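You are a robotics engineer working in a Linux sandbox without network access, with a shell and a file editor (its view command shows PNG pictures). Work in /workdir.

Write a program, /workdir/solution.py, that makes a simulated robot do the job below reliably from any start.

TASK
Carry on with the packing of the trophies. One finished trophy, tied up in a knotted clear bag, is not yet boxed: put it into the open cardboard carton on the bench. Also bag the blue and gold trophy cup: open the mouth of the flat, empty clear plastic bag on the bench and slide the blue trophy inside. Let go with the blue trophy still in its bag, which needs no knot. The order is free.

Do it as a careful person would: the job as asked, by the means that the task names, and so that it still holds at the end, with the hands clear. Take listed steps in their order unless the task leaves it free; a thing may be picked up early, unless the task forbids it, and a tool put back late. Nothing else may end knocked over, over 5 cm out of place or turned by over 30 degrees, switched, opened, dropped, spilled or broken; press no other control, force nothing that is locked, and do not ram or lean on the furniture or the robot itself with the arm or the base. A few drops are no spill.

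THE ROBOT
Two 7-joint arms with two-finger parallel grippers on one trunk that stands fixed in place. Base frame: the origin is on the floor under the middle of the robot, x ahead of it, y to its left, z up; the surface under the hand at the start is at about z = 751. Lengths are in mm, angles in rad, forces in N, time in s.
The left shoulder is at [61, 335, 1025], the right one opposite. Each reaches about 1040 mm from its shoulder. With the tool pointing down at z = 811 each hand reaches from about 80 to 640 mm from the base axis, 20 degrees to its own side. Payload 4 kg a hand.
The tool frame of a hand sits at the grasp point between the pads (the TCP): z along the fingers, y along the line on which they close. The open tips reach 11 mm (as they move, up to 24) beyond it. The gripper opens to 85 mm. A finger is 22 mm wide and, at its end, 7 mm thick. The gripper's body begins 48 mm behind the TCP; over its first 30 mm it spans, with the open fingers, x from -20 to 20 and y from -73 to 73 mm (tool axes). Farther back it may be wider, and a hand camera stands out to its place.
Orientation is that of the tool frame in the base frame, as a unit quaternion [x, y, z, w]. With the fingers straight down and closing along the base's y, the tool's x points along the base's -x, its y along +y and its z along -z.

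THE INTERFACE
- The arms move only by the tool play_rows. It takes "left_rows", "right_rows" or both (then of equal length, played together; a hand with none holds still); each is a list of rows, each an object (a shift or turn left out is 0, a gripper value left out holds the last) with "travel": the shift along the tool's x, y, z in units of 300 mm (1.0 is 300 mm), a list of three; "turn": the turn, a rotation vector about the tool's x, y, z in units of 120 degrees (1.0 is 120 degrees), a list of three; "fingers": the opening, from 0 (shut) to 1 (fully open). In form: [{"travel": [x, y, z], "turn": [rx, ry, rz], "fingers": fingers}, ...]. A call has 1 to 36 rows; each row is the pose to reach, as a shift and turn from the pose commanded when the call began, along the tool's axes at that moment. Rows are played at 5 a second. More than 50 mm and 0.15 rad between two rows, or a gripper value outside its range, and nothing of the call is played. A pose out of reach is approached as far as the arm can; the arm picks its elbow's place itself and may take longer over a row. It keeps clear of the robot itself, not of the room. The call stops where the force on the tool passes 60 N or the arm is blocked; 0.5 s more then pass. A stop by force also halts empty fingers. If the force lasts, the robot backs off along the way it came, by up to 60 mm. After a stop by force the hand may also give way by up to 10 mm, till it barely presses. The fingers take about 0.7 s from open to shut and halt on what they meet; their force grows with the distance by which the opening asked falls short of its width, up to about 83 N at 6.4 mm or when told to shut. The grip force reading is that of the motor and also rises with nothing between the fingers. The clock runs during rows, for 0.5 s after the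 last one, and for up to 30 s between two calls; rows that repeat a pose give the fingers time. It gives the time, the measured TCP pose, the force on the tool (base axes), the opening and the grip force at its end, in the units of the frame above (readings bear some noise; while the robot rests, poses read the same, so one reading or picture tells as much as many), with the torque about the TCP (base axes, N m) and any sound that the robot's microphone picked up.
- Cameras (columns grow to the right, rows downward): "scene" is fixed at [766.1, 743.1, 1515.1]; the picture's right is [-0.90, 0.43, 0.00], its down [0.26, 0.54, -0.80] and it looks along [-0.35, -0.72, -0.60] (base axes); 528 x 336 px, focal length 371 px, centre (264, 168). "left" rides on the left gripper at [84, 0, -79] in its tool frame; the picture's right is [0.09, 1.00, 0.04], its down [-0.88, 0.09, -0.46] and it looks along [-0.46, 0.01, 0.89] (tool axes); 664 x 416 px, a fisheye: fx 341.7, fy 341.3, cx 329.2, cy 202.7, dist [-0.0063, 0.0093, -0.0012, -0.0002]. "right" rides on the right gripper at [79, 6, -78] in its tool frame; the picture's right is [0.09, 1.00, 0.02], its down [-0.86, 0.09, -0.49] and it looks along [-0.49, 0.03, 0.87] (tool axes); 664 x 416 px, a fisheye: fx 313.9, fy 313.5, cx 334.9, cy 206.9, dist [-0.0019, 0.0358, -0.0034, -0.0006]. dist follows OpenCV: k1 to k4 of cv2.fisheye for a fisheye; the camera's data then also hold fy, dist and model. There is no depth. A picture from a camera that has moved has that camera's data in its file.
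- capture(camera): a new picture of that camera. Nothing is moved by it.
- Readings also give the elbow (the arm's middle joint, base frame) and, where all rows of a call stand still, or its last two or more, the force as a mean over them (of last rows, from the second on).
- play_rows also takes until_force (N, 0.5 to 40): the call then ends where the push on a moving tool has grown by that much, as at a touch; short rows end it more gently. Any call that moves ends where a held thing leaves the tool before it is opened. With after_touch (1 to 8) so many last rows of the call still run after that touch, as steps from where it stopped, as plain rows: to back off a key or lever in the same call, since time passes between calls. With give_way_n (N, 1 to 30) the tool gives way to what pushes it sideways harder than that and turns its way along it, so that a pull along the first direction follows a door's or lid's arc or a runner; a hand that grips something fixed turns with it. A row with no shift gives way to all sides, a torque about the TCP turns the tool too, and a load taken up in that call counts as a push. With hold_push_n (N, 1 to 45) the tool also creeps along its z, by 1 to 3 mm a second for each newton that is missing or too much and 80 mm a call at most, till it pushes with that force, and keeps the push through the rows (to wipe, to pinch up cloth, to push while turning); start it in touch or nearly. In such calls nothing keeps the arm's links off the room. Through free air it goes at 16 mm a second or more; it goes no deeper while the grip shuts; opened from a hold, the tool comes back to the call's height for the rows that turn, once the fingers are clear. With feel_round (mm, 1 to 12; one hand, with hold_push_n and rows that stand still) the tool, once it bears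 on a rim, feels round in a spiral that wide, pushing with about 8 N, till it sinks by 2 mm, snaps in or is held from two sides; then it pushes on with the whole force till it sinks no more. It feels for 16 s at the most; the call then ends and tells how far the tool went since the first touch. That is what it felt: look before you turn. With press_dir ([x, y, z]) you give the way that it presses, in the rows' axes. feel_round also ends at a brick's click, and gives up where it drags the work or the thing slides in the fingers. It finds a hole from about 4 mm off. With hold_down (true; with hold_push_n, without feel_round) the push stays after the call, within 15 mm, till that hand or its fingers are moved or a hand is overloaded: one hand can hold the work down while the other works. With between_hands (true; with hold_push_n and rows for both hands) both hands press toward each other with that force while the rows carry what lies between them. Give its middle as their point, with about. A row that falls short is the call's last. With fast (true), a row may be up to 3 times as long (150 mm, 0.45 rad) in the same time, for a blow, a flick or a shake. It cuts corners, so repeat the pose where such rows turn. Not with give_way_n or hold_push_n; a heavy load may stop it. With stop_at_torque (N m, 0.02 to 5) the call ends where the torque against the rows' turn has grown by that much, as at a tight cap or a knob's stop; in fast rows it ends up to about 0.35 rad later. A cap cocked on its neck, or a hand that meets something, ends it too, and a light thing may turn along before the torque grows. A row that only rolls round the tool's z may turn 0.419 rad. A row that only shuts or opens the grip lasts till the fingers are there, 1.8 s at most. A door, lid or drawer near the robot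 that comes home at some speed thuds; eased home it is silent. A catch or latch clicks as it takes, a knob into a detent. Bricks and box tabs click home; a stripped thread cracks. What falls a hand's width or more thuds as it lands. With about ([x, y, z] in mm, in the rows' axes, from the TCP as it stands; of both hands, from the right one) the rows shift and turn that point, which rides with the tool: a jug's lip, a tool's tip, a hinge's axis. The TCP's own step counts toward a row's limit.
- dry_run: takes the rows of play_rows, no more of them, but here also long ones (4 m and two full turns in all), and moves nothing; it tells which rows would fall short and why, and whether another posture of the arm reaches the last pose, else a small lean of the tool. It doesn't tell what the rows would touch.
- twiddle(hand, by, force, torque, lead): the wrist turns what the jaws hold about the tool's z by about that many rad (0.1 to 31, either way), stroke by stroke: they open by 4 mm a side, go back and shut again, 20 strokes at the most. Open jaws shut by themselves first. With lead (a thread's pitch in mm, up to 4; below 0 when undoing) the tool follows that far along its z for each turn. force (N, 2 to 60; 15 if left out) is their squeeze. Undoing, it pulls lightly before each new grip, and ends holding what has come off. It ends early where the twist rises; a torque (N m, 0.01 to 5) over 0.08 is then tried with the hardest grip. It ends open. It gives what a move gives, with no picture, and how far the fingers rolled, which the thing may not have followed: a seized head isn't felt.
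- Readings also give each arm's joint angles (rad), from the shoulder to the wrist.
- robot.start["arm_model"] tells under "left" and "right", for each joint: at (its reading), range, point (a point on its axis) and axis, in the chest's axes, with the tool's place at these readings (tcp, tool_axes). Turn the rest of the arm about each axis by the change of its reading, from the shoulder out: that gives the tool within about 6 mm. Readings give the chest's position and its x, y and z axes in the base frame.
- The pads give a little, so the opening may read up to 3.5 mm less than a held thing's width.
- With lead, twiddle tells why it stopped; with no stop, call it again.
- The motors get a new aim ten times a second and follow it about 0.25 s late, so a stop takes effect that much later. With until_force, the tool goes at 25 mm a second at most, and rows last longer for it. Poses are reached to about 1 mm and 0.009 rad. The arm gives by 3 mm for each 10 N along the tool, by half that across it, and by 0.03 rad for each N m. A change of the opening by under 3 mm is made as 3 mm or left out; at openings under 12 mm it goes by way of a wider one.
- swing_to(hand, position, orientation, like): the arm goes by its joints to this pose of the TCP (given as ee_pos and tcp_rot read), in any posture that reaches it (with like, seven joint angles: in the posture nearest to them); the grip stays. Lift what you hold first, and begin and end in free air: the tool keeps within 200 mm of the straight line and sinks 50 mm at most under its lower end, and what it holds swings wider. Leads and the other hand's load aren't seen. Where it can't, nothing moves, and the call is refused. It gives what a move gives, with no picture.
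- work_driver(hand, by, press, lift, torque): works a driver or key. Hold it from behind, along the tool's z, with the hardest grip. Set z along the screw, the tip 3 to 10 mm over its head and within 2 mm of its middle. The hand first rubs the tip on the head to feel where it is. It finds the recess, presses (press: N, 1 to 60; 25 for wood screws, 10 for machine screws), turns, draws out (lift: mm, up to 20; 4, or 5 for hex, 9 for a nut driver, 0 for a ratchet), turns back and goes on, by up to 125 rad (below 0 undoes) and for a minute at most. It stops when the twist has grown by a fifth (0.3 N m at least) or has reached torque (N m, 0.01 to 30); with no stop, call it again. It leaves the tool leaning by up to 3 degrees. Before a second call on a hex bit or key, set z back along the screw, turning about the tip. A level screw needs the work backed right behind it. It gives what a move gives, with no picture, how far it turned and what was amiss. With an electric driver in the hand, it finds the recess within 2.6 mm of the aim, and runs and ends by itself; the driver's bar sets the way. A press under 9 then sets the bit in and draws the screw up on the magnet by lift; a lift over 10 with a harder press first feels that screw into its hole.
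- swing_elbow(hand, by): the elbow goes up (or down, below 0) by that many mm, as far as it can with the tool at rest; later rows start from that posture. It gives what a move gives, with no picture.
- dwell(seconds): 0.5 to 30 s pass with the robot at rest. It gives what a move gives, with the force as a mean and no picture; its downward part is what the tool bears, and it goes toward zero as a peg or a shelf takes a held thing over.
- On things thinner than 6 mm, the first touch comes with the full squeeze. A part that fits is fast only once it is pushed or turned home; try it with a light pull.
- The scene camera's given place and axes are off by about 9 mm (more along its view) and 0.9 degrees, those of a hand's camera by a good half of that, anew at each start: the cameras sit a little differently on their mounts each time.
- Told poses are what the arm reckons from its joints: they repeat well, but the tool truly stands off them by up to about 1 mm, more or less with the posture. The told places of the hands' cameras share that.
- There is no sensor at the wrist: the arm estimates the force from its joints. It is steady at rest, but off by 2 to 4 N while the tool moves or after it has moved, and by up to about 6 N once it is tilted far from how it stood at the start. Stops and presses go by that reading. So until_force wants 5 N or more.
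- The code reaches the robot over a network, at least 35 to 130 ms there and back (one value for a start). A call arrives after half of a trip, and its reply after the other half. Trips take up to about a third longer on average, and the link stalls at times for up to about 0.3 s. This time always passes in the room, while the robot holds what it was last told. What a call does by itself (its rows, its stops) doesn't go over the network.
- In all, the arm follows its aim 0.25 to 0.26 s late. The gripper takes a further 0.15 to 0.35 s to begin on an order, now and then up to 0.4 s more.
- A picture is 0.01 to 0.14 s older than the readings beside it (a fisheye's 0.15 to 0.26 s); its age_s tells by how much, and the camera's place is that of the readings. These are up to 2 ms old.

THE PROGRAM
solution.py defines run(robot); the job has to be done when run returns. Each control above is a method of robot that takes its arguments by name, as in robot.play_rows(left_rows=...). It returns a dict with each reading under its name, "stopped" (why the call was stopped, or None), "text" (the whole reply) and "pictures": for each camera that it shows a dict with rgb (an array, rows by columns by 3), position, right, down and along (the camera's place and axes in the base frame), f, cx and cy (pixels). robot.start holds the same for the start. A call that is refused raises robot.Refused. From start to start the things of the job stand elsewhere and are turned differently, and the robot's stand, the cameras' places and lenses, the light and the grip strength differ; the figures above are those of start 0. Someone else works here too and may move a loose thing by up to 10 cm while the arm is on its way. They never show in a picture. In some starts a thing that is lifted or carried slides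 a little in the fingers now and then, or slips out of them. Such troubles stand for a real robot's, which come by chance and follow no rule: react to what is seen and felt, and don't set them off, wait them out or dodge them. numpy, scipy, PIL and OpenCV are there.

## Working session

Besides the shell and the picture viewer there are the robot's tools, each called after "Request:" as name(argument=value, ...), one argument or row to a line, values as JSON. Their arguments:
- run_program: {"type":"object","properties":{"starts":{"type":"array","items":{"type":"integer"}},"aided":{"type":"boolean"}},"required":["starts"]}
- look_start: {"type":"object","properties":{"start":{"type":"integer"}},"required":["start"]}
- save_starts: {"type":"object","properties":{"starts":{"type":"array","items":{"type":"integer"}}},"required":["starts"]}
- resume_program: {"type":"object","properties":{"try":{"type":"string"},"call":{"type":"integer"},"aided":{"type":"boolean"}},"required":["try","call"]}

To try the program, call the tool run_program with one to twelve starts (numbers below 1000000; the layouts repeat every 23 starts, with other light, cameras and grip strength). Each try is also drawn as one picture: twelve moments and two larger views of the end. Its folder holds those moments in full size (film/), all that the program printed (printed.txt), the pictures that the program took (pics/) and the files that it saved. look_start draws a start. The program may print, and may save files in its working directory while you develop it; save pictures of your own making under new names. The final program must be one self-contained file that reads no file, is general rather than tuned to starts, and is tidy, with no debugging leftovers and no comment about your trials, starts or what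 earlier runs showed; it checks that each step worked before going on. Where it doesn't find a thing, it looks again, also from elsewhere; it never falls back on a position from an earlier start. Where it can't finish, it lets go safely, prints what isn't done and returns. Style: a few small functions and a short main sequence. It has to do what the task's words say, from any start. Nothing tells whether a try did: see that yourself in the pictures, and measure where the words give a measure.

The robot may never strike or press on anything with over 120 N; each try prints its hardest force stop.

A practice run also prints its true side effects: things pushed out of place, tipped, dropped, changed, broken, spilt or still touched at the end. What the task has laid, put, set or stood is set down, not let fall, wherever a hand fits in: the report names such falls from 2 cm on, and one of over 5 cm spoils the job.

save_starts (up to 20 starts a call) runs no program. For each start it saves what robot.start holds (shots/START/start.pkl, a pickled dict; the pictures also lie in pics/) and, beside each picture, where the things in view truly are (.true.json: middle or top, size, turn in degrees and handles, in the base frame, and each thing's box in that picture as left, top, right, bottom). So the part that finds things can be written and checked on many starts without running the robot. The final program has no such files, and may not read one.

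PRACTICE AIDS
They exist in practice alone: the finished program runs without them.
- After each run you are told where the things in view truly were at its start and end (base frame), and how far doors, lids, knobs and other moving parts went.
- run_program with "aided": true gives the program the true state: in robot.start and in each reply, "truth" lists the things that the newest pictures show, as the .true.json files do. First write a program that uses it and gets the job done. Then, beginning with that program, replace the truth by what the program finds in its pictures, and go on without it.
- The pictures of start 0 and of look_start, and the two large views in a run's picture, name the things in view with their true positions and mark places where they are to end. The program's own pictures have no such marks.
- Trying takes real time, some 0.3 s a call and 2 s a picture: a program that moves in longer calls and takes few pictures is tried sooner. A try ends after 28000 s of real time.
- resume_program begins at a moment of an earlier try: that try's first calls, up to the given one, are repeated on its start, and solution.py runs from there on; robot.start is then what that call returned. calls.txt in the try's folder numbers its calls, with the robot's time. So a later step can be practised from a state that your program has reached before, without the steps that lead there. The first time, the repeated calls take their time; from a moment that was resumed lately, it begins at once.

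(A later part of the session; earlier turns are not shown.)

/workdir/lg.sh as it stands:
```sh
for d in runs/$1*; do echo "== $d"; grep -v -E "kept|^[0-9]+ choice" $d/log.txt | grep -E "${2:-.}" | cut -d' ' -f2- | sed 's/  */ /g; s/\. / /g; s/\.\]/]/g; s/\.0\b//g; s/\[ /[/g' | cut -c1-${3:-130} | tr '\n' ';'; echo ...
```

```bash
cd /workdir && bash lg.sh 114 'pinch|bare|SET|False|find trophy|close|slid|laid|fail|REFUS' 70
```

```text
== runs/114_start29
find trophy 0.58 [400 -183 859];close pack 0.53;laid 26 [-1.1 0.6 3.4] 58.4;close pack 0.8;SETBACK injected pack slip 161.2;close pack 0.76;slid 17 [13 15 17 17 17 17 17 17];laid 73 [-0.7 3.3 -1.5] 48.4;pinch 45 [27 -6] (6.4, 1.1) 1.6 50.4;find trophy 0.66 [-1 2 -6];close trophy 0.41;SETBACK injected trophy slip 3 4 374.3;find trophy 0.5 [406 -158 859];find trophy 0.5 [-0 1 -4];close trophy 0.14;bare 0.001;end bare 0.001;
== runs/114_start37
find trophy 0.54 [361 -211 884];close pack 0.78;SETBACK injected pack slip 73.5;close pack 0.68;slid 0 [16 16 16 16 16 16 16 16];laid 50 [4.8 -0.9 1.1] 58.8;pinch 46 [28 -5] (7.6, 3.6) 0 10.2;pinch 43 [55 -5] (7.3, 0.7) 1.1 22.9;find trophy 0.59 [-0 2 -4];close trophy 0.46;SETBACK injected trophy slip 3 2.8 321.5;find trophy 0.57 [362 -186 884];find trophy 0.44 [-0 -1 -1];close trophy 0.26;feed False;bare 0.214;SETBACK the trophy did not slide into the bag 565;find trophy 0.59 [371 -158 884];pinch 46 [61 -0] (7.3, 0.2) 1.7 22.6;find trophy 0.35 [2 0 17];close trophy 0.23;bare 0.34;SETBACK the trophy did not slide into the bag 881.2;find trophy 0.5 [412 -251 884];pinch 46 [27 -0] (2.5, 0.1) 0 26;pinch 43 [17 0] (8.1, 1.7) 0 7.6;pinch 46 [25 0] (7.6, 1.8) 0 8.9;SETBACK the mouth of the bag did not open 1024.4;
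== runs/114_start38
find trophy 0.58 [365 -287 875];close pack 0.75;SETBACK injected pack slip 79.9;close pack 0.69;slid 21 [-2 0 3 5 8 10 13 15];laid 71 [-0.2 1.4 2.2] 46.6;pinch 46 [28 -5] (7.8, 2) 1.5 28.3;find trophy 0.62 [-0 -0 -3];close trophy 0.21;SETBACK injected trophy slip 2 0 291.3;find trophy 0.6 [391 31 875];find trophy 0.39 [-0 -2 -5];close trophy 0.07;bare 0;end bare 0.001;
== runs/114_start43
find trophy 0.53 [381 -179 783];close pack 0.71;SETBACK injected pack slip 84.5;SETBACK the pack lies where the right hand cannot take it 137.8;SETBACK the pack lies where the right hand cannot take it 146.1;SETBACK the pack lies where the right hand cannot take it 154.7;find trophy 0.84 [0 -0 1];close trophy 0.33;
```

```bash
cd /workdir && wc -l src/*.py && cat src/a_base.py src/b_view.py src/c_find.py
```

```text
  249 src/a_base.py
  123 src/b_view.py
  186 src/c_find.py
  140 src/d_plan.py
  236 src/e_look.py
   75 src/f_pack.py
  233 src/g_bag.py
   44 src/h_main.py
 1286 total
"""Box the knotted trophy pack and slide the blue trophy into the flat bag.

Poses are 4 x 4 matrices in the base frame; lengths are in mm, angles in degrees, joints in rad.
The sizes of things are nominal ones and are multiplied by the measured scale of the workplace.
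"""
import itertools
from types import SimpleNamespace

import cv2
import numpy as np
from scipy import ndimage, optimize
from scipy.spatial.distance import cdist
from scipy.spatial.transform import Rotation

X, Y, Z = np.eye(3)
HANDS = ('left', 'right')
FULL_OPENING = 85.
EMPTY = .2  # shut fingers that read no more than this hold nothing
RANDOM = np.random.default_rng(0)


class Setback(Exception):
    """A step did not work."""


# ---------------------------------------------------------------- geometry

def unit(v):
    return v / np.linalg.norm(v, axis=-1, keepdims=True)


def shift(*parts):
    """The pose, or stack of poses, for a shift given as a vector or as x, y and z."""
    vector = np.stack(np.broadcast_arrays(*parts), -1) if len(parts) > 1 else np.asarray(parts[0])
    pose = np.tile(np.eye(4), vector.shape[:-1] + (1, 1))
    pose[..., :3, 3] = vector
    return pose


def turn(axis, degrees, about=0 * Z):
    spin = np.radians(degrees)[..., None] * axis
    pose = shift(0 * spin)
    pose[..., :3, :3] = Rotation.from_rotvec(spin).as_matrix()
    return shift(about) @ pose @ shift(-about)


def inverse(pose):
    return np.linalg.inv(pose)


def place(pose):
    return pose[..., :3, 3]


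def apply(pose, points):
    """Points (n, 3) given in a frame, or in each of many frames, as seen from the base."""
    return np.asarray(points, float) @ np.swapaxes(pose[..., :3, :3], -1, -2) + pose[..., None, :3, 3]


def heading(v):
    return np.degrees(np.arctan2(v[1], v[0]))


def pointing(at, yaw, pitch):
    """A frame whose z points along yaw and pitch degrees below level; its x (the camera's side) is on top."""
    return shift(at) @ turn(Z, yaw) @ turn(Y, pitch - 90) @ turn(X, 180)


def leaning(at, camera, toward, degrees):
    """A tool that points down with its camera on the given side, then tipped to point toward a heading."""
    return shift(at) @ turn(turn(Z, toward)[:3, 1], -degrees) @ pointing(0 * Z, camera, 90)


def difference(a, b):
    """The shift and the rotation vector, in a's axes, that lead from pose a to pose b."""
    step = inverse(a) @ b
    return place(step), Rotation.from_matrix(step[..., :3, :3]).as_rotvec()


def between(a, b, count):
    """Evenly spaced poses after a, up to b; a and b may be stacks of poses."""
    travel, spin = difference(a, b)
    return [a @ shift(travel * part) @ turn(spin, np.degrees(part)) for part in np.arange(1, count + 1) / count]


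def steps(a, b, length, angle):
    """How many steps of at most that length (mm) and angle (rad) lead from a to b."""
    travel, spin = (np.linalg.norm(v, axis=-1).max() for v in difference(a, b))
    return int(max(travel / length, spin / angle)) + 1


# ---------------------------------------------------------------- the robot

class Arm:
    """The kinematics of one arm, for many postures at once."""

    def __init__(self, start, hand):
        model = start['arm_model'][hand]
        chest = shift(start['chest position'])
        chest[:3, :3] = np.transpose(start['chest axes'])
        self.zero, self.limits = np.array(model['at']), (np.array(model['range']) + [.08, -.08]).T
        self.limits[0, 3] = .3
        self.points, self.axes = apply(chest, model['point']), unit(np.array(model['axis']) @ chest[:3, :3].T)
        self.tool = shift(*apply(chest, [model['tcp']]))
        self.tool[:3, :3] = Rotation.from_quat(start[hand + '_tcp_rot']).as_matrix()
        self.shoulder = self.points[1]

    def forward(self, joints):
        """The tool's poses, a point on each joint's axis and those axes."""
        link, points, axes = shift(0 * joints[:, :3]), [], []
        for point, axis, angles in zip(self.points, self.axes, np.degrees(joints - self.zero).T):
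            points.append(apply(link, [point])[:, 0])
            axes.append(link[:, :3, :3] @ axis)
            link = link @ turn(axis, angles, point)
        return link @ self.tool, np.stack(points, 1), np.stack(axes, 1)

    def follow(self, joints, goals, rounds=3):
        """The postures reached by the least joint motion, as the robot does it, and the mm they fall short."""
        for remaining in range(rounds, -1, -1):
            tool, points, axes = self.forward(joints)
            spin = Rotation.from_matrix(goals[:, :3, :3] @ np.swapaxes(tool[:, :3, :3], 1, 2)).as_rotvec()
            error = np.hstack([(place(goals) - place(tool)) / 300, spin])
            if not remaining:
                return joints, 300 * np.linalg.norm(error, axis=1)
            effect = np.concatenate([np.cross(axes, place(tool)[:, None] - points) / 300, axes], 2)
            damped = np.swapaxes(effect, 1, 2) @ effect + 1e-3 * np.eye(6)
            step = (effect @ np.linalg.solve(damped, error[..., None]))[..., 0]
            step /= np.maximum(1, np.abs(step).max(1, keepdims=True) / .4)
            joints = np.clip(joints + step, *self.limits)

    def upright(self, goals):
        """The postures with the elbow up, and the wrist bent back for a level tool, and the mm they fall short."""
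        (stretched,), (points,), (axes,) = self.forward(np.zeros((1, 7)))
        upper, fore, hand = np.linalg.norm(np.diff([*points[1::2], place(stretched)], axis=0), axis=1)
        x, y, z = (place(goals) - hand * goals[:, :3, 2] - self.shoulder).T
        bend = np.arccos(np.clip((x ** 2 + y ** 2 + z ** 2 - upper ** 2 - fore ** 2) / (2 * upper * fore), -1, .99))
        swing = np.arctan2(y, x)
        bow = np.arctan2(np.hypot(x, y), z) - np.arctan2(fore * np.sin(bend), upper + fore * np.cos(bend))
        forearm = Rotation.from_euler('ZY', np.column_stack([swing, bow + bend]))
        wrist = (forearm.inv() * Rotation.from_matrix(goals[:, :3, :3] @ stretched[:3, :3].T)).as_euler('ZYZ')
        wrist = np.where(goals[:, 2, 2:3] > -.5, wrist * [1, -1, 1] - np.sign(wrist) * [np.pi, 0, np.pi], wrist)
        joints = np.column_stack([swing, bow, 0 * bow, bend, wrist])
        return self.follow(joints * np.sign(axes.sum(1)), goals)


class Rig:
    """The robot's controls, in terms of poses."""

    def __init__(self, robot):
        self.robot, self.state = robot, robot.start
        self.arms = {hand: Arm(robot.start, hand) for hand in HANDS}
        self.mounts = {camera: np.zeros(6) for camera in HANDS + ('scene',)}
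        self.held = dict.fromkeys(HANDS)  # the held thing's frame in the tool frame
        self.trails = {}  # for a hand that holds something: its poses since it took it

    def pose(self, hand):
        pose = shift(self.state[hand + '_ee_pos'])
        pose[:3, :3] = Rotation.from_quat(self.state[hand + '_tcp_rot']).as_matrix()
        return pose

    def joints(self, hand):
        return np.array(self.state[hand + '_joint angles'])

    def opening(self, hand):
        return self.state[hand + '_opening']

    def squeeze(self, hand):
        return self.state[hand + '_finger_force']

    def force(self, hand):
        return np.array(self.state[hand + '_ft_force'])

    def look(self, *cameras):
        self.state = self.robot.dwell(seconds=.5)
        return [View(self.robot.capture(camera=camera)['pictures'][camera], camera, self) for camera in cameras]

    def try_move(self, ways, pace=45., opening=None, **options):
        """Take each hand through its list of poses, at most pace mm a row; tell whether they all arrived."""
        ends = {hand: [self.pose(hand)] + list(way) for hand, way in ways.items()}
        paths = {hand: [] for hand in ways}
        for leg in range(len(next(iter(ways.values())))):
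            count = max(steps(*way[leg:leg + 2], pace, min(.135, .03 + pace / 400)) for way in ends.values())
            for hand, way in ends.items():
                paths[hand] += between(*way[leg:leg + 2], count)
        if opening is not None:
            options['fingers'] = opening / FULL_OPENING
        count = len(next(iter(paths.values())))
        for first in range(0, count, 24):
            miss = self.play({hand: np.array(path[first:first + 24]) for hand, path in paths.items()}, **options)
            if miss > 4:
                return False
        if miss > 1 or count > 12:
            miss = self.play({hand: np.array(path[-1:]) for hand, path in paths.items()}, **options)
        return miss <= 1

    def play(self, paths, fingers=None, **options):
        """Play one row for each pose; tell by how many small steps the hands missed the last one."""
        extra = {} if fingers is None else {'fingers': fingers}
        rows = {hand + '_rows': [dict(travel=(travel / 300).tolist(), turn=(np.degrees(spin) / 120).tolist(), **extra)
                                 for travel, spin in zip(*difference(self.pose(hand), path))]
                for hand, path in paths.items()}
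        self.state = self.robot.play_rows(**rows, **options)
        for hand, path in paths.items():
            reached = np.linalg.norm(place(path - self.pose(hand)), axis=1).argmin()
            self.trails.get(hand, []).extend(path[:reached + 1])
        return np.inf if self.state['stopped'] else max(steps(self.pose(hand), paths[hand][-1], 8, .06) for hand in paths)

    def move(self, hand, *way, **options):
        if not self.try_move({hand: way}, **options):
            raise Setback(f'the {hand} hand did not get there ({self.state["stopped"] or "out of reach"})')

    def retrace(self, hand):
        """Go back along the trail to near its beginning, unless something keeps holding the hand back."""
        trail = self.trails.pop(hand)
        for force in 12, 16, 20:
            if len(trail) > 3:
                arrived = self.try_move({hand: trail[:2:-1]}, pace=30, until_force=force)
                nearest = np.linalg.norm(place(np.array(trail) - self.pose(hand)), axis=1).argmin()
                del trail[3 if arrived else max(nearest, 3):]
        self.trails[hand] = trail

    def grip(self, hand, opening, rows=2, **options):
        self.state = self.robot.play_rows(**{hand + '_rows': [{'fingers': opening / FULL_OPENING}] * rows}, **options)
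        return self.opening(hand)

    def swing(self, hand, joints, stride=.7):
        """Go to a posture by the joints, in hops so short that the tool keeps to the way planned."""
        now = self.joints(hand)
        hops = np.linspace(now, joints, int(np.abs(joints - now).max() / stride + 1.97))[1:]
        for hop, pose in zip(hops, self.arms[hand].forward(hops)[0]):
            try:
                self.state = self.robot.swing_to(hand=hand, position=place(pose).tolist(), like=hop.tolist(),
                                                 orientation=Rotation.from_matrix(pose[:3, :3]).as_quat().tolist())
            except self.robot.Refused:
                note('REFUSED swing', stride, self.joints(hand), hop)
                if stride < .2:
                    raise
                return self.swing(hand, joints, stride / 2.5)
            if self.state['stopped']:
                raise Setback(f'the {hand} arm was stopped ({self.state["stopped"]})')
            self.trails.get(hand, []).append(pose)

    def untwist(self, hand):
        """Bring the arm into its upright posture while the tool stays where it is."""
        pose, arm, now = self.pose(hand)[None], self.arms[hand], self.joints(hand)
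        change = arm.upright(pose)[0] - now
        hops = int(np.abs(change).max() / .6 + .65)
        for hop in range(1, hops + 1):
            self.swing(hand, arm.follow(now + change * hop / hops, pose, 8)[0][0])

# ---------------------------------------------------------------- pictures

def blur(image, sigma):
    return cv2.GaussianBlur(image, (0, 0), sigma)


def mounted(pose, error):
    """A camera's pose, corrected by a shift and a rotation vector in its own axes."""
    step = shift(error[:3])
    step[:3, :3] = cv2.Rodrigues(error[3:])[0]
    return pose @ step


class View:
    """One picture with its camera, and maps of it that hardly depend on the light's strength."""

    def __init__(self, picture, camera, rig):
        self.camera, self.mounts = camera, rig.mounts
        self.told = shift(picture['position'])
        self.told[:3, :3] = np.transpose([picture['right'], picture['down'], picture['along']])
        self.focal = np.array([picture['f'], picture.get('fy', picture['f'])])
        self.centre = np.array([picture['cx'], picture['cy']]) - .5
        self.angles = np.linspace(0, 1.45, 600)
        self.radii = (self.angles * np.polyval([*picture['dist'][::-1], 1], self.angles ** 2)
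                      if 'dist' in picture else np.tan(self.angles))
        self.rgb = np.ascontiguousarray(picture['rgb'], np.uint8)
        red, green, blue = np.moveaxis(np.log(blur(np.float32(self.rgb), .7) + 10), 2, 0)
        self.light = (red + green + blue) / 3
        self.usable = self.clear_of_gripper(rig) if camera in HANDS else np.ones(red.shape, bool)
        wood = (red > blue + .15) & (red > np.median(red)) | (red - blue == (red - blue).max())
        self.blueness, self.greenness = (tint - np.median(tint[wood]) for tint in (blue - green, green - red))
        self.blue = np.clip((self.blueness + self.greenness - .55) / .3, 0, 1) * np.clip((blue - red) / .25, 0, 1)
        self.gold = np.clip((-self.blueness - .15) / .2, 0, 1)
        self.film = (self.blueness + self.greenness) * (1 - self.blue)

    @property
    def pose(self):
        return mounted(self.told, self.mounts[self.camera])

    def clear_of_gripper(self, rig):
        in_tool = inverse(rig.pose(self.camera)) @ self.told
        rays = self.rays(np.dstack(np.indices(self.light.shape)[::-1])) @ in_tool[:3, :3].T
        reach = (in_tool[0, 3] - 5) / np.maximum(-rays[..., :1], 1e-3)
        _, across, along = np.moveaxis(place(in_tool) + rays * reach, 2, 0)
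        beside = np.abs(across) - rig.opening(self.camera) / 2
        gripper = (along < np.interp(beside, [16, 27, 80], [42, 4, -40])) & ((beside > -8) | (along < -35))
        black = ndimage.binary_opening(self.rgb.max(2) < 4, iterations=2)
        return ~gripper & ~ndimage.binary_dilation(black, iterations=5)

    def rays(self, pixels):
        """Unit rays in the camera's axes."""
        flat = (pixels - self.centre) / self.focal
        radius = np.linalg.norm(flat, axis=-1, keepdims=True) + 1e-9
        angle = np.interp(radius, self.radii, self.angles)
        return np.concatenate([flat / radius * np.sin(angle), np.cos(angle)], -1)

    def pixels(self, points):
        pose = self.pose
        local = (points - place(pose)) @ pose[:3, :3]
        radius = np.linalg.norm(local[..., :2], axis=-1, keepdims=True) + 1e-9
        spread = np.interp(np.arctan2(radius, local[..., 2:]), self.angles, self.radii, right=9)
        return self.centre + self.focal * spread * local[..., :2] / radius

    def at(self, image, points):
        """A map's values where the points appear; NaN where they can't be seen."""
        pixels = np.float32(self.pixels(points)).reshape(-1, points.shape[-2], 2)
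        masked = np.where(self.usable, np.float32(image), np.float32('nan'))
        return cv2.remap(masked, pixels, None, cv2.INTER_LINEAR, borderValue=np.nan).reshape(points.shape[:-1])


def plane(frame, reach_x, reach_y, pitch):
    """A grid of points on a frame's xy plane, indexed [x, y]."""
    x, y = (np.arange(-int(reach / pitch), int(reach / pitch) + 1) * pitch for reach in (reach_x, reach_y))
    return place(frame) + x[:, None, None] * frame[:3, 0] + y[:, None] * frame[:3, 1]


def matched_rays(views):
    """For the features that two views share: the views' numbers and the two rays."""
    sift, features, pairs, rays = cv2.SIFT_create(contrastThreshold=.012), [], [], []
    for view in views:
        spots, codes = sift.detectAndCompute(cv2.cvtColor(view.rgb, cv2.COLOR_RGB2GRAY), np.uint8(view.usable))
        features.append((view.rays(np.array([spot.pt for spot in spots]) - .25), codes))
    for i, j in itertools.combinations(range(len(views)), 2):
        for best, second in cv2.BFMatcher().knnMatch(features[i][1], features[j][1], k=2):
            if best.distance < .78 * second.distance:
                pairs.append((i, j))
                rays.append((features[i][0][best.queryIdx], features[j][0][best.trainIdx]))
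    return np.array(pairs), np.array(rays)


def calibrate(rig, views):
    """Find how the cameras truly sit on their mounts: rays to the same feature must meet."""
    pairs, rays = matched_rays(views)
    usual = np.array([3.5, 3.5, 7, .006, .006, .006]) * [[1], [1], [1.7]]

    def misses(errors):
        rig.mounts.update(zip(rig.mounts, errors.reshape(3, 6) * usual))
        poses = np.array([view.pose for view in views])[pairs]
        a, b = np.einsum('nkij,nkj->kni', poses[..., :3, :3], rays)
        base = place(poses[:, 1]) - place(poses[:, 0])
        lever = np.linalg.norm(np.cross(base, a), axis=1) + np.linalg.norm(np.cross(base, b), axis=1) + 100
        return 450 * (np.cross(a, b) * base).sum(1) / lever

    errors = np.zeros(18)
    for tolerance in (6, 3, 1.5, 1, .7, .7):
        weights = 1 / (1 + (misses(errors) / tolerance) ** 2) / tolerance
        errors = optimize.least_squares(lambda e: np.r_[weights * misses(e), e], errors).x
    misses(errors)


def bench_height(views):
    """The height at which the grain of the bench lines up in all views."""
    def agreement(height, pitch):
        grid = plane(shift(540, 0, height), 260, 420, pitch)
        tops = [view.at(blur(view.light, pitch / 3), grid) for view in views]
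        grain = np.nan_to_num([np.tanh((top - blur(top, 2)) / .015) for top in tops])
        return (grain.sum(0) ** 2).sum() / (grain ** 2).sum()

    lowest = min(view.pose[2, 3] for view in views)
    rough = max(np.arange(lowest - 620, lowest - 220, 5), key=lambda height: agreement(height, 5))
    return max(rough + np.arange(-8, 8.1, .5), key=lambda height: agreement(height, 2))


# ---------------------------------------------------------------- finding things

BENCH_HEIGHT, BAG_LENGTH, BAG_WIDTH = 756., 311., 160.


def lying(guesses, height):
    """Frames on the bench for rows of x, y and heading."""
    return shift(guesses[..., 0], guesses[..., 1], height) @ turn(Z, guesses[..., 2])


def every(*ranges):
    return np.array(list(itertools.product(*ranges)), float)


def around(frame, pitch, *others):
    """Rows of x, y and heading for the places to which a thing may have been moved."""
    return every(*(middle + np.arange(-5, 6) * pitch for middle in frame[:2, 3]),
                 heading(frame[:3, 0]) + np.arange(-24, 25, 8), *others)


def search(score, guesses, spread, keep=48, rounds=9):
    """Refine the best guesses by ever smaller random steps; score gets the rows and how coarse they are (1 to 0)."""
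    def rate(rows, coarse):
        return np.concatenate([score(rows[i:i + 2000], coarse) for i in range(0, len(rows), 2000)])

    values = rate(guesses, 1)
    for coarse in .68 ** np.arange(rounds):
        seeds = guesses[np.argsort(-values)[:max(3, int(keep * coarse))]]
        tries = seeds[:, None] + coarse * np.multiply(spread, RANDOM.normal(size=(len(seeds), 60, len(spread))))
        tries[:, 0] = seeds
        rated = rate(tries.reshape(-1, len(spread)), coarse).reshape(len(seeds), -1)
        guesses, values = tries[np.arange(len(seeds)), rated.argmax(1)], rated.max(1)
    return guesses[values.argmax()], values.max()


def carton_panels():
    """The corners of the carton's walls and open flaps, in its own frame."""
    for side, out, half, height, angle in ((270, 140, 145, 145, 140), (180, 145, 139, 142, 125),
                                           (90, 140, 145, 145, 96), (0, 145, 139, 142, 104)):
        foot, fold = np.array([out, 0, 0]), np.array([out, 0, height])
        tip = fold + 139 * turn(Y, angle)[:3, :3] @ -X
        for low, high in ((foot, fold), (fold, tip)):
            yield apply(turn(Z, side), [low - half * Y, low + half * Y, high + half * Y, high - half * Y])


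def edge_distances(view, bins):
    """For each of several directions, how far each pixel is from an edge that runs that way."""
    dx, dy = (cv2.Sobel(blur(view.light, 1), -1, *order) * 100 for order in ((1, 0), (0, 1)))
    edges = (cv2.Canny(np.int16(dx), np.int16(dy), 14, 36, L2gradient=True) > 0) & view.usable
    direction = np.arctan2(dx, -dy)
    return np.array([cv2.distanceTransform(np.uint8(~edges | (np.abs(np.sin(direction - angle)) > .26)), cv2.DIST_L2, 3)
                     for angle in np.arange(bins) * np.pi / bins])


def find_carton(views, height, scale, near=None):
    """The carton's frame and scale, from the edges of its walls and flaps, and how well they fit."""
    bins, panels = 12, np.array(list(carton_panels()))
    edges = np.concatenate([panels[:, [1, 2]], panels[:, [2, 3]], panels[1::2, [3, 0]], panels[::2, [0, 1]]])
    distances = [edge_distances(view, bins) for view in views]

    def score(guesses, coarse):
        marks = np.linspace(edges[:, 0], edges[:, 1], 5 if coarse == 1 else 9, axis=1)[:, 1:-1]
        points = apply(lying(guesses, height), marks.reshape(-1, 3) * guesses[:, 3, None, None])
        total = 0
        for view, distance in zip(views, distances):
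            pixels = view.pixels(points).reshape(len(guesses), *marks.shape[:2], 2)
            run = np.gradient(pixels, axis=2)
            direction = np.rint(np.arctan2(run[..., 1], run[..., 0]) * bins / np.pi).astype(int) % bins
            inside = np.clip(pixels, 0, np.subtract(view.usable.shape[::-1], 1))
            column, row = np.moveaxis(np.rint(inside).astype(int), 3, 0)
            seen = view.usable[row, column] & (inside == pixels).all(3)
            support = 1 / (1 + (distance[direction, row, column] / (1.5 + 9 * coarse)) ** 2)
            total += (seen * (support - .1 - .25 * coarse)).mean((1, 2))
        return total / len(views)

    if near is None:
        guesses = every(range(420, 1080, 32), range(-820, -60, 32), range(0, 360, 8), [scale])
        quarters = search(score, guesses, [16, 16, 4, .01])[0] + np.outer(range(0, 360, 90), [0, 0, 1, 0])
        best, fit = search(score, np.repeat(quarters, 4, 0), [10, 10, 3, .01])
    else:
        best, fit = search(score, around(near, 22, [scale]), [12, 12, 4, 0])
    return lying(best, height), best[3], fit


# The ends of round things, from the tip inward: rows of (distance from the middle toward the foot, radius).
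TROPHY_CUP = np.array([(-113, 30), (-106, 29.4), (-95, 28.5), (-84, 27.6), (-73, 26.7)])
TROPHY_FOOT = np.array([(113.5, 13.5), (110, 13.5), (100, 11), (93, 11)])
PACK_TOP = np.array([(-119, 33), (-110, 33), (-85, 38.5), (-60, 40), (-35, 41), (-10, 37)])
PACK_FOOT = np.array([(119, 16.5), (110, 16.5), (90, 19), (65, 24.5), (40, 28), (15, 34)])


def axis_frame(frame, scale):
    """For a round thing that lies at a bench frame: the frame at its middle whose z runs toward its foot."""
    return frame @ pointing(26 * scale * Z, 0, 6)


def outline(view, axes, shape, grow):
    """For many poses of a round thing: points on the outline of one of its ends, pushed outward by grow."""
    along, radii = axes[:, None, :3, 2], shape[:, 1:]
    middles, outward = place(axes)[:, None] + shape[:, :1] * along, np.sign(shape[0, 0]) * along
    sight = unit(middles - place(view.pose))
    side = unit(np.cross(along, sight))
    bulge = np.cross(along, side) * np.sign((sight * outward).sum(2, keepdims=True))
    flanks = [(middles + sign * (radii + grow) * side)[:, 1:] for sign in (-1, 1)]
    tip = [(middles + radii * (part * side + np.sqrt(1 - part ** 2) * bulge) + grow * outward)[:, :1]
           for part in np.linspace(-.75, .75, 6)]
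    return np.concatenate(flanks + tip, 1)


def contrast(view, image, axes, shape, margin):
    """By how much a map is higher just inside an outline than just outside it."""
    inner, outer = (view.at(image, outline(view, axes, shape, grow)) for grow in (-margin, margin))
    return inner - outer


def along_axis(view, image, axes, first, last):
    return view.at(image, apply(axes, np.linspace(first, last, 8)[:, None] * Z))


def seen_mean(samples):
    """The mean of each row over all views; what could not be seen counts a little against it."""
    samples = np.hstack(samples)
    return np.nansum(samples, 1) / np.where(np.isnan(samples), .3, 1).sum(1)


def trophy_fit(views, axes, scale, coarse):
    cup, foot, stem = [], [], []
    for view in views:
        blue, gold = (blur(image, 1 + 4 * coarse) for image in (view.blue, view.gold))
        cup.append(contrast(view, blue, axes, TROPHY_CUP * scale, 2.5 + 12 * coarse))
        foot.append(contrast(view, gold, axes, TROPHY_FOOT * scale, 2.5 + 8 * coarse))
        stem.append(along_axis(view, gold - .3, axes, 0, 110 * scale))
    return .6 * seen_mean(cup) + .25 * seen_mean(foot) + (.1 + .3 * coarse) * seen_mean(stem)


def pack_fit(views, axes, scale, coarse):
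    film, bare = [], []
    for view in views:
        milky, shiny = blur(view.greenness + .3 * view.blueness, 1 + 4 * coarse), blur(view.blue + view.gold, 4)
        for end in (PACK_TOP * scale, PACK_FOOT * scale):
            film.append(np.tanh(contrast(view, milky, axes, end, 8 + 10 * coarse) / .04 - .7))
            bare += [view.at(shiny, outline(view, axes, end, grow)) for grow in (-20, 12)]
    return seen_mean(film) - 2 * np.maximum(seen_mean(bare) - .05, 0)


def find_round(fit, views, bench, near=None):
    """The axis frame of the trophy or the pack, lying clear of the carton, the bag and the stock, and its fit."""
    def score(guesses, coarse):
        axes = axis_frame(lying(guesses, bench.height), bench.scale)
        moved = 0 if near is None else np.linalg.norm(apply(axes - near, [100 * Z, -100 * Z]), axis=2).max(1)
        return fit(views, axes, bench.scale, coarse) - np.interp(moved, [20, 100], [0, .1])

    guesses = every(range(200, 860, 22), range(-700, 700, 22), range(0, 360, 15))
    guesses = guesses[np.abs(apply(inverse(bench.carton), guesses)[:, :2]).max(1) > 165 * bench.scale]
    guesses = guesses[apply(inverse(bench.work), guesses)[:, :2].min(1) < -130 * bench.scale]
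    if near is not None:
        guesses = guesses[np.linalg.norm(guesses[:, :2] - near[:2, 3], axis=1) < 140]
    best, value = search(score, guesses, [9, 9, 6])
    return axis_frame(lying(best, bench.height), bench.scale), value


def find_bag(views, height, scale, near=None):
    """The frame at the middle of the flat bag, with x from its mouth to its closed end, and how well it fits."""
    half = np.array([BAG_LENGTH, BAG_WIDTH, 0]) * scale / 2
    border = np.array([(x, y, 0) for x in (-1, 1) for y in (-.7, -.25, .25, .7)] +
                      [(x, y, 0) for y in (-1, 1) for x in np.linspace(-.85, .85, 7)])

    def score(guesses, coarse):
        inner, outer = (apply(lying(guesses, height + 2), border * half + np.fix(border) * sign * (6 + 14 * coarse))
                        for sign in (-1, 1))
        films = [(view, blur(view.film, 2 + 4 * coarse)) for view in views]
        return seen_mean([np.tanh((view.at(film, inner) - view.at(film, outer)) / .2) for view, film in films])

    guesses = every(range(440, 1000, 22), range(-350, 450, 22), range(-48, 49, 8)) if near is None else around(near, 22)
    best, value = search(score, guesses, [9, 9, 3])
    return lying(best, height), value


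def front_edge(view, bag, scale):
    """The frame at the middle of the edge of the bag's mouth, which may bulge or be drawn askew."""
    mouth, film = bag @ shift(-BAG_LENGTH * scale / 2, 0, 0), blur(view.film, 2)
    across = np.nan_to_num(view.at(film, plane(mouth @ shift(30, 0, 3), 10, 110, 1))).mean(0) > .2
    mouth = mouth @ shift(0, np.sum(np.flatnonzero(across) - 110) / max(across.sum(), 1), 0)
    along = np.nan_to_num(view.at(film, plane(mouth @ shift(3 * Z), 45, 10, 1))).mean(1)
    return mouth @ shift(np.argmax(along[8:] - along[:-8]) - 41, 0, 0)
```

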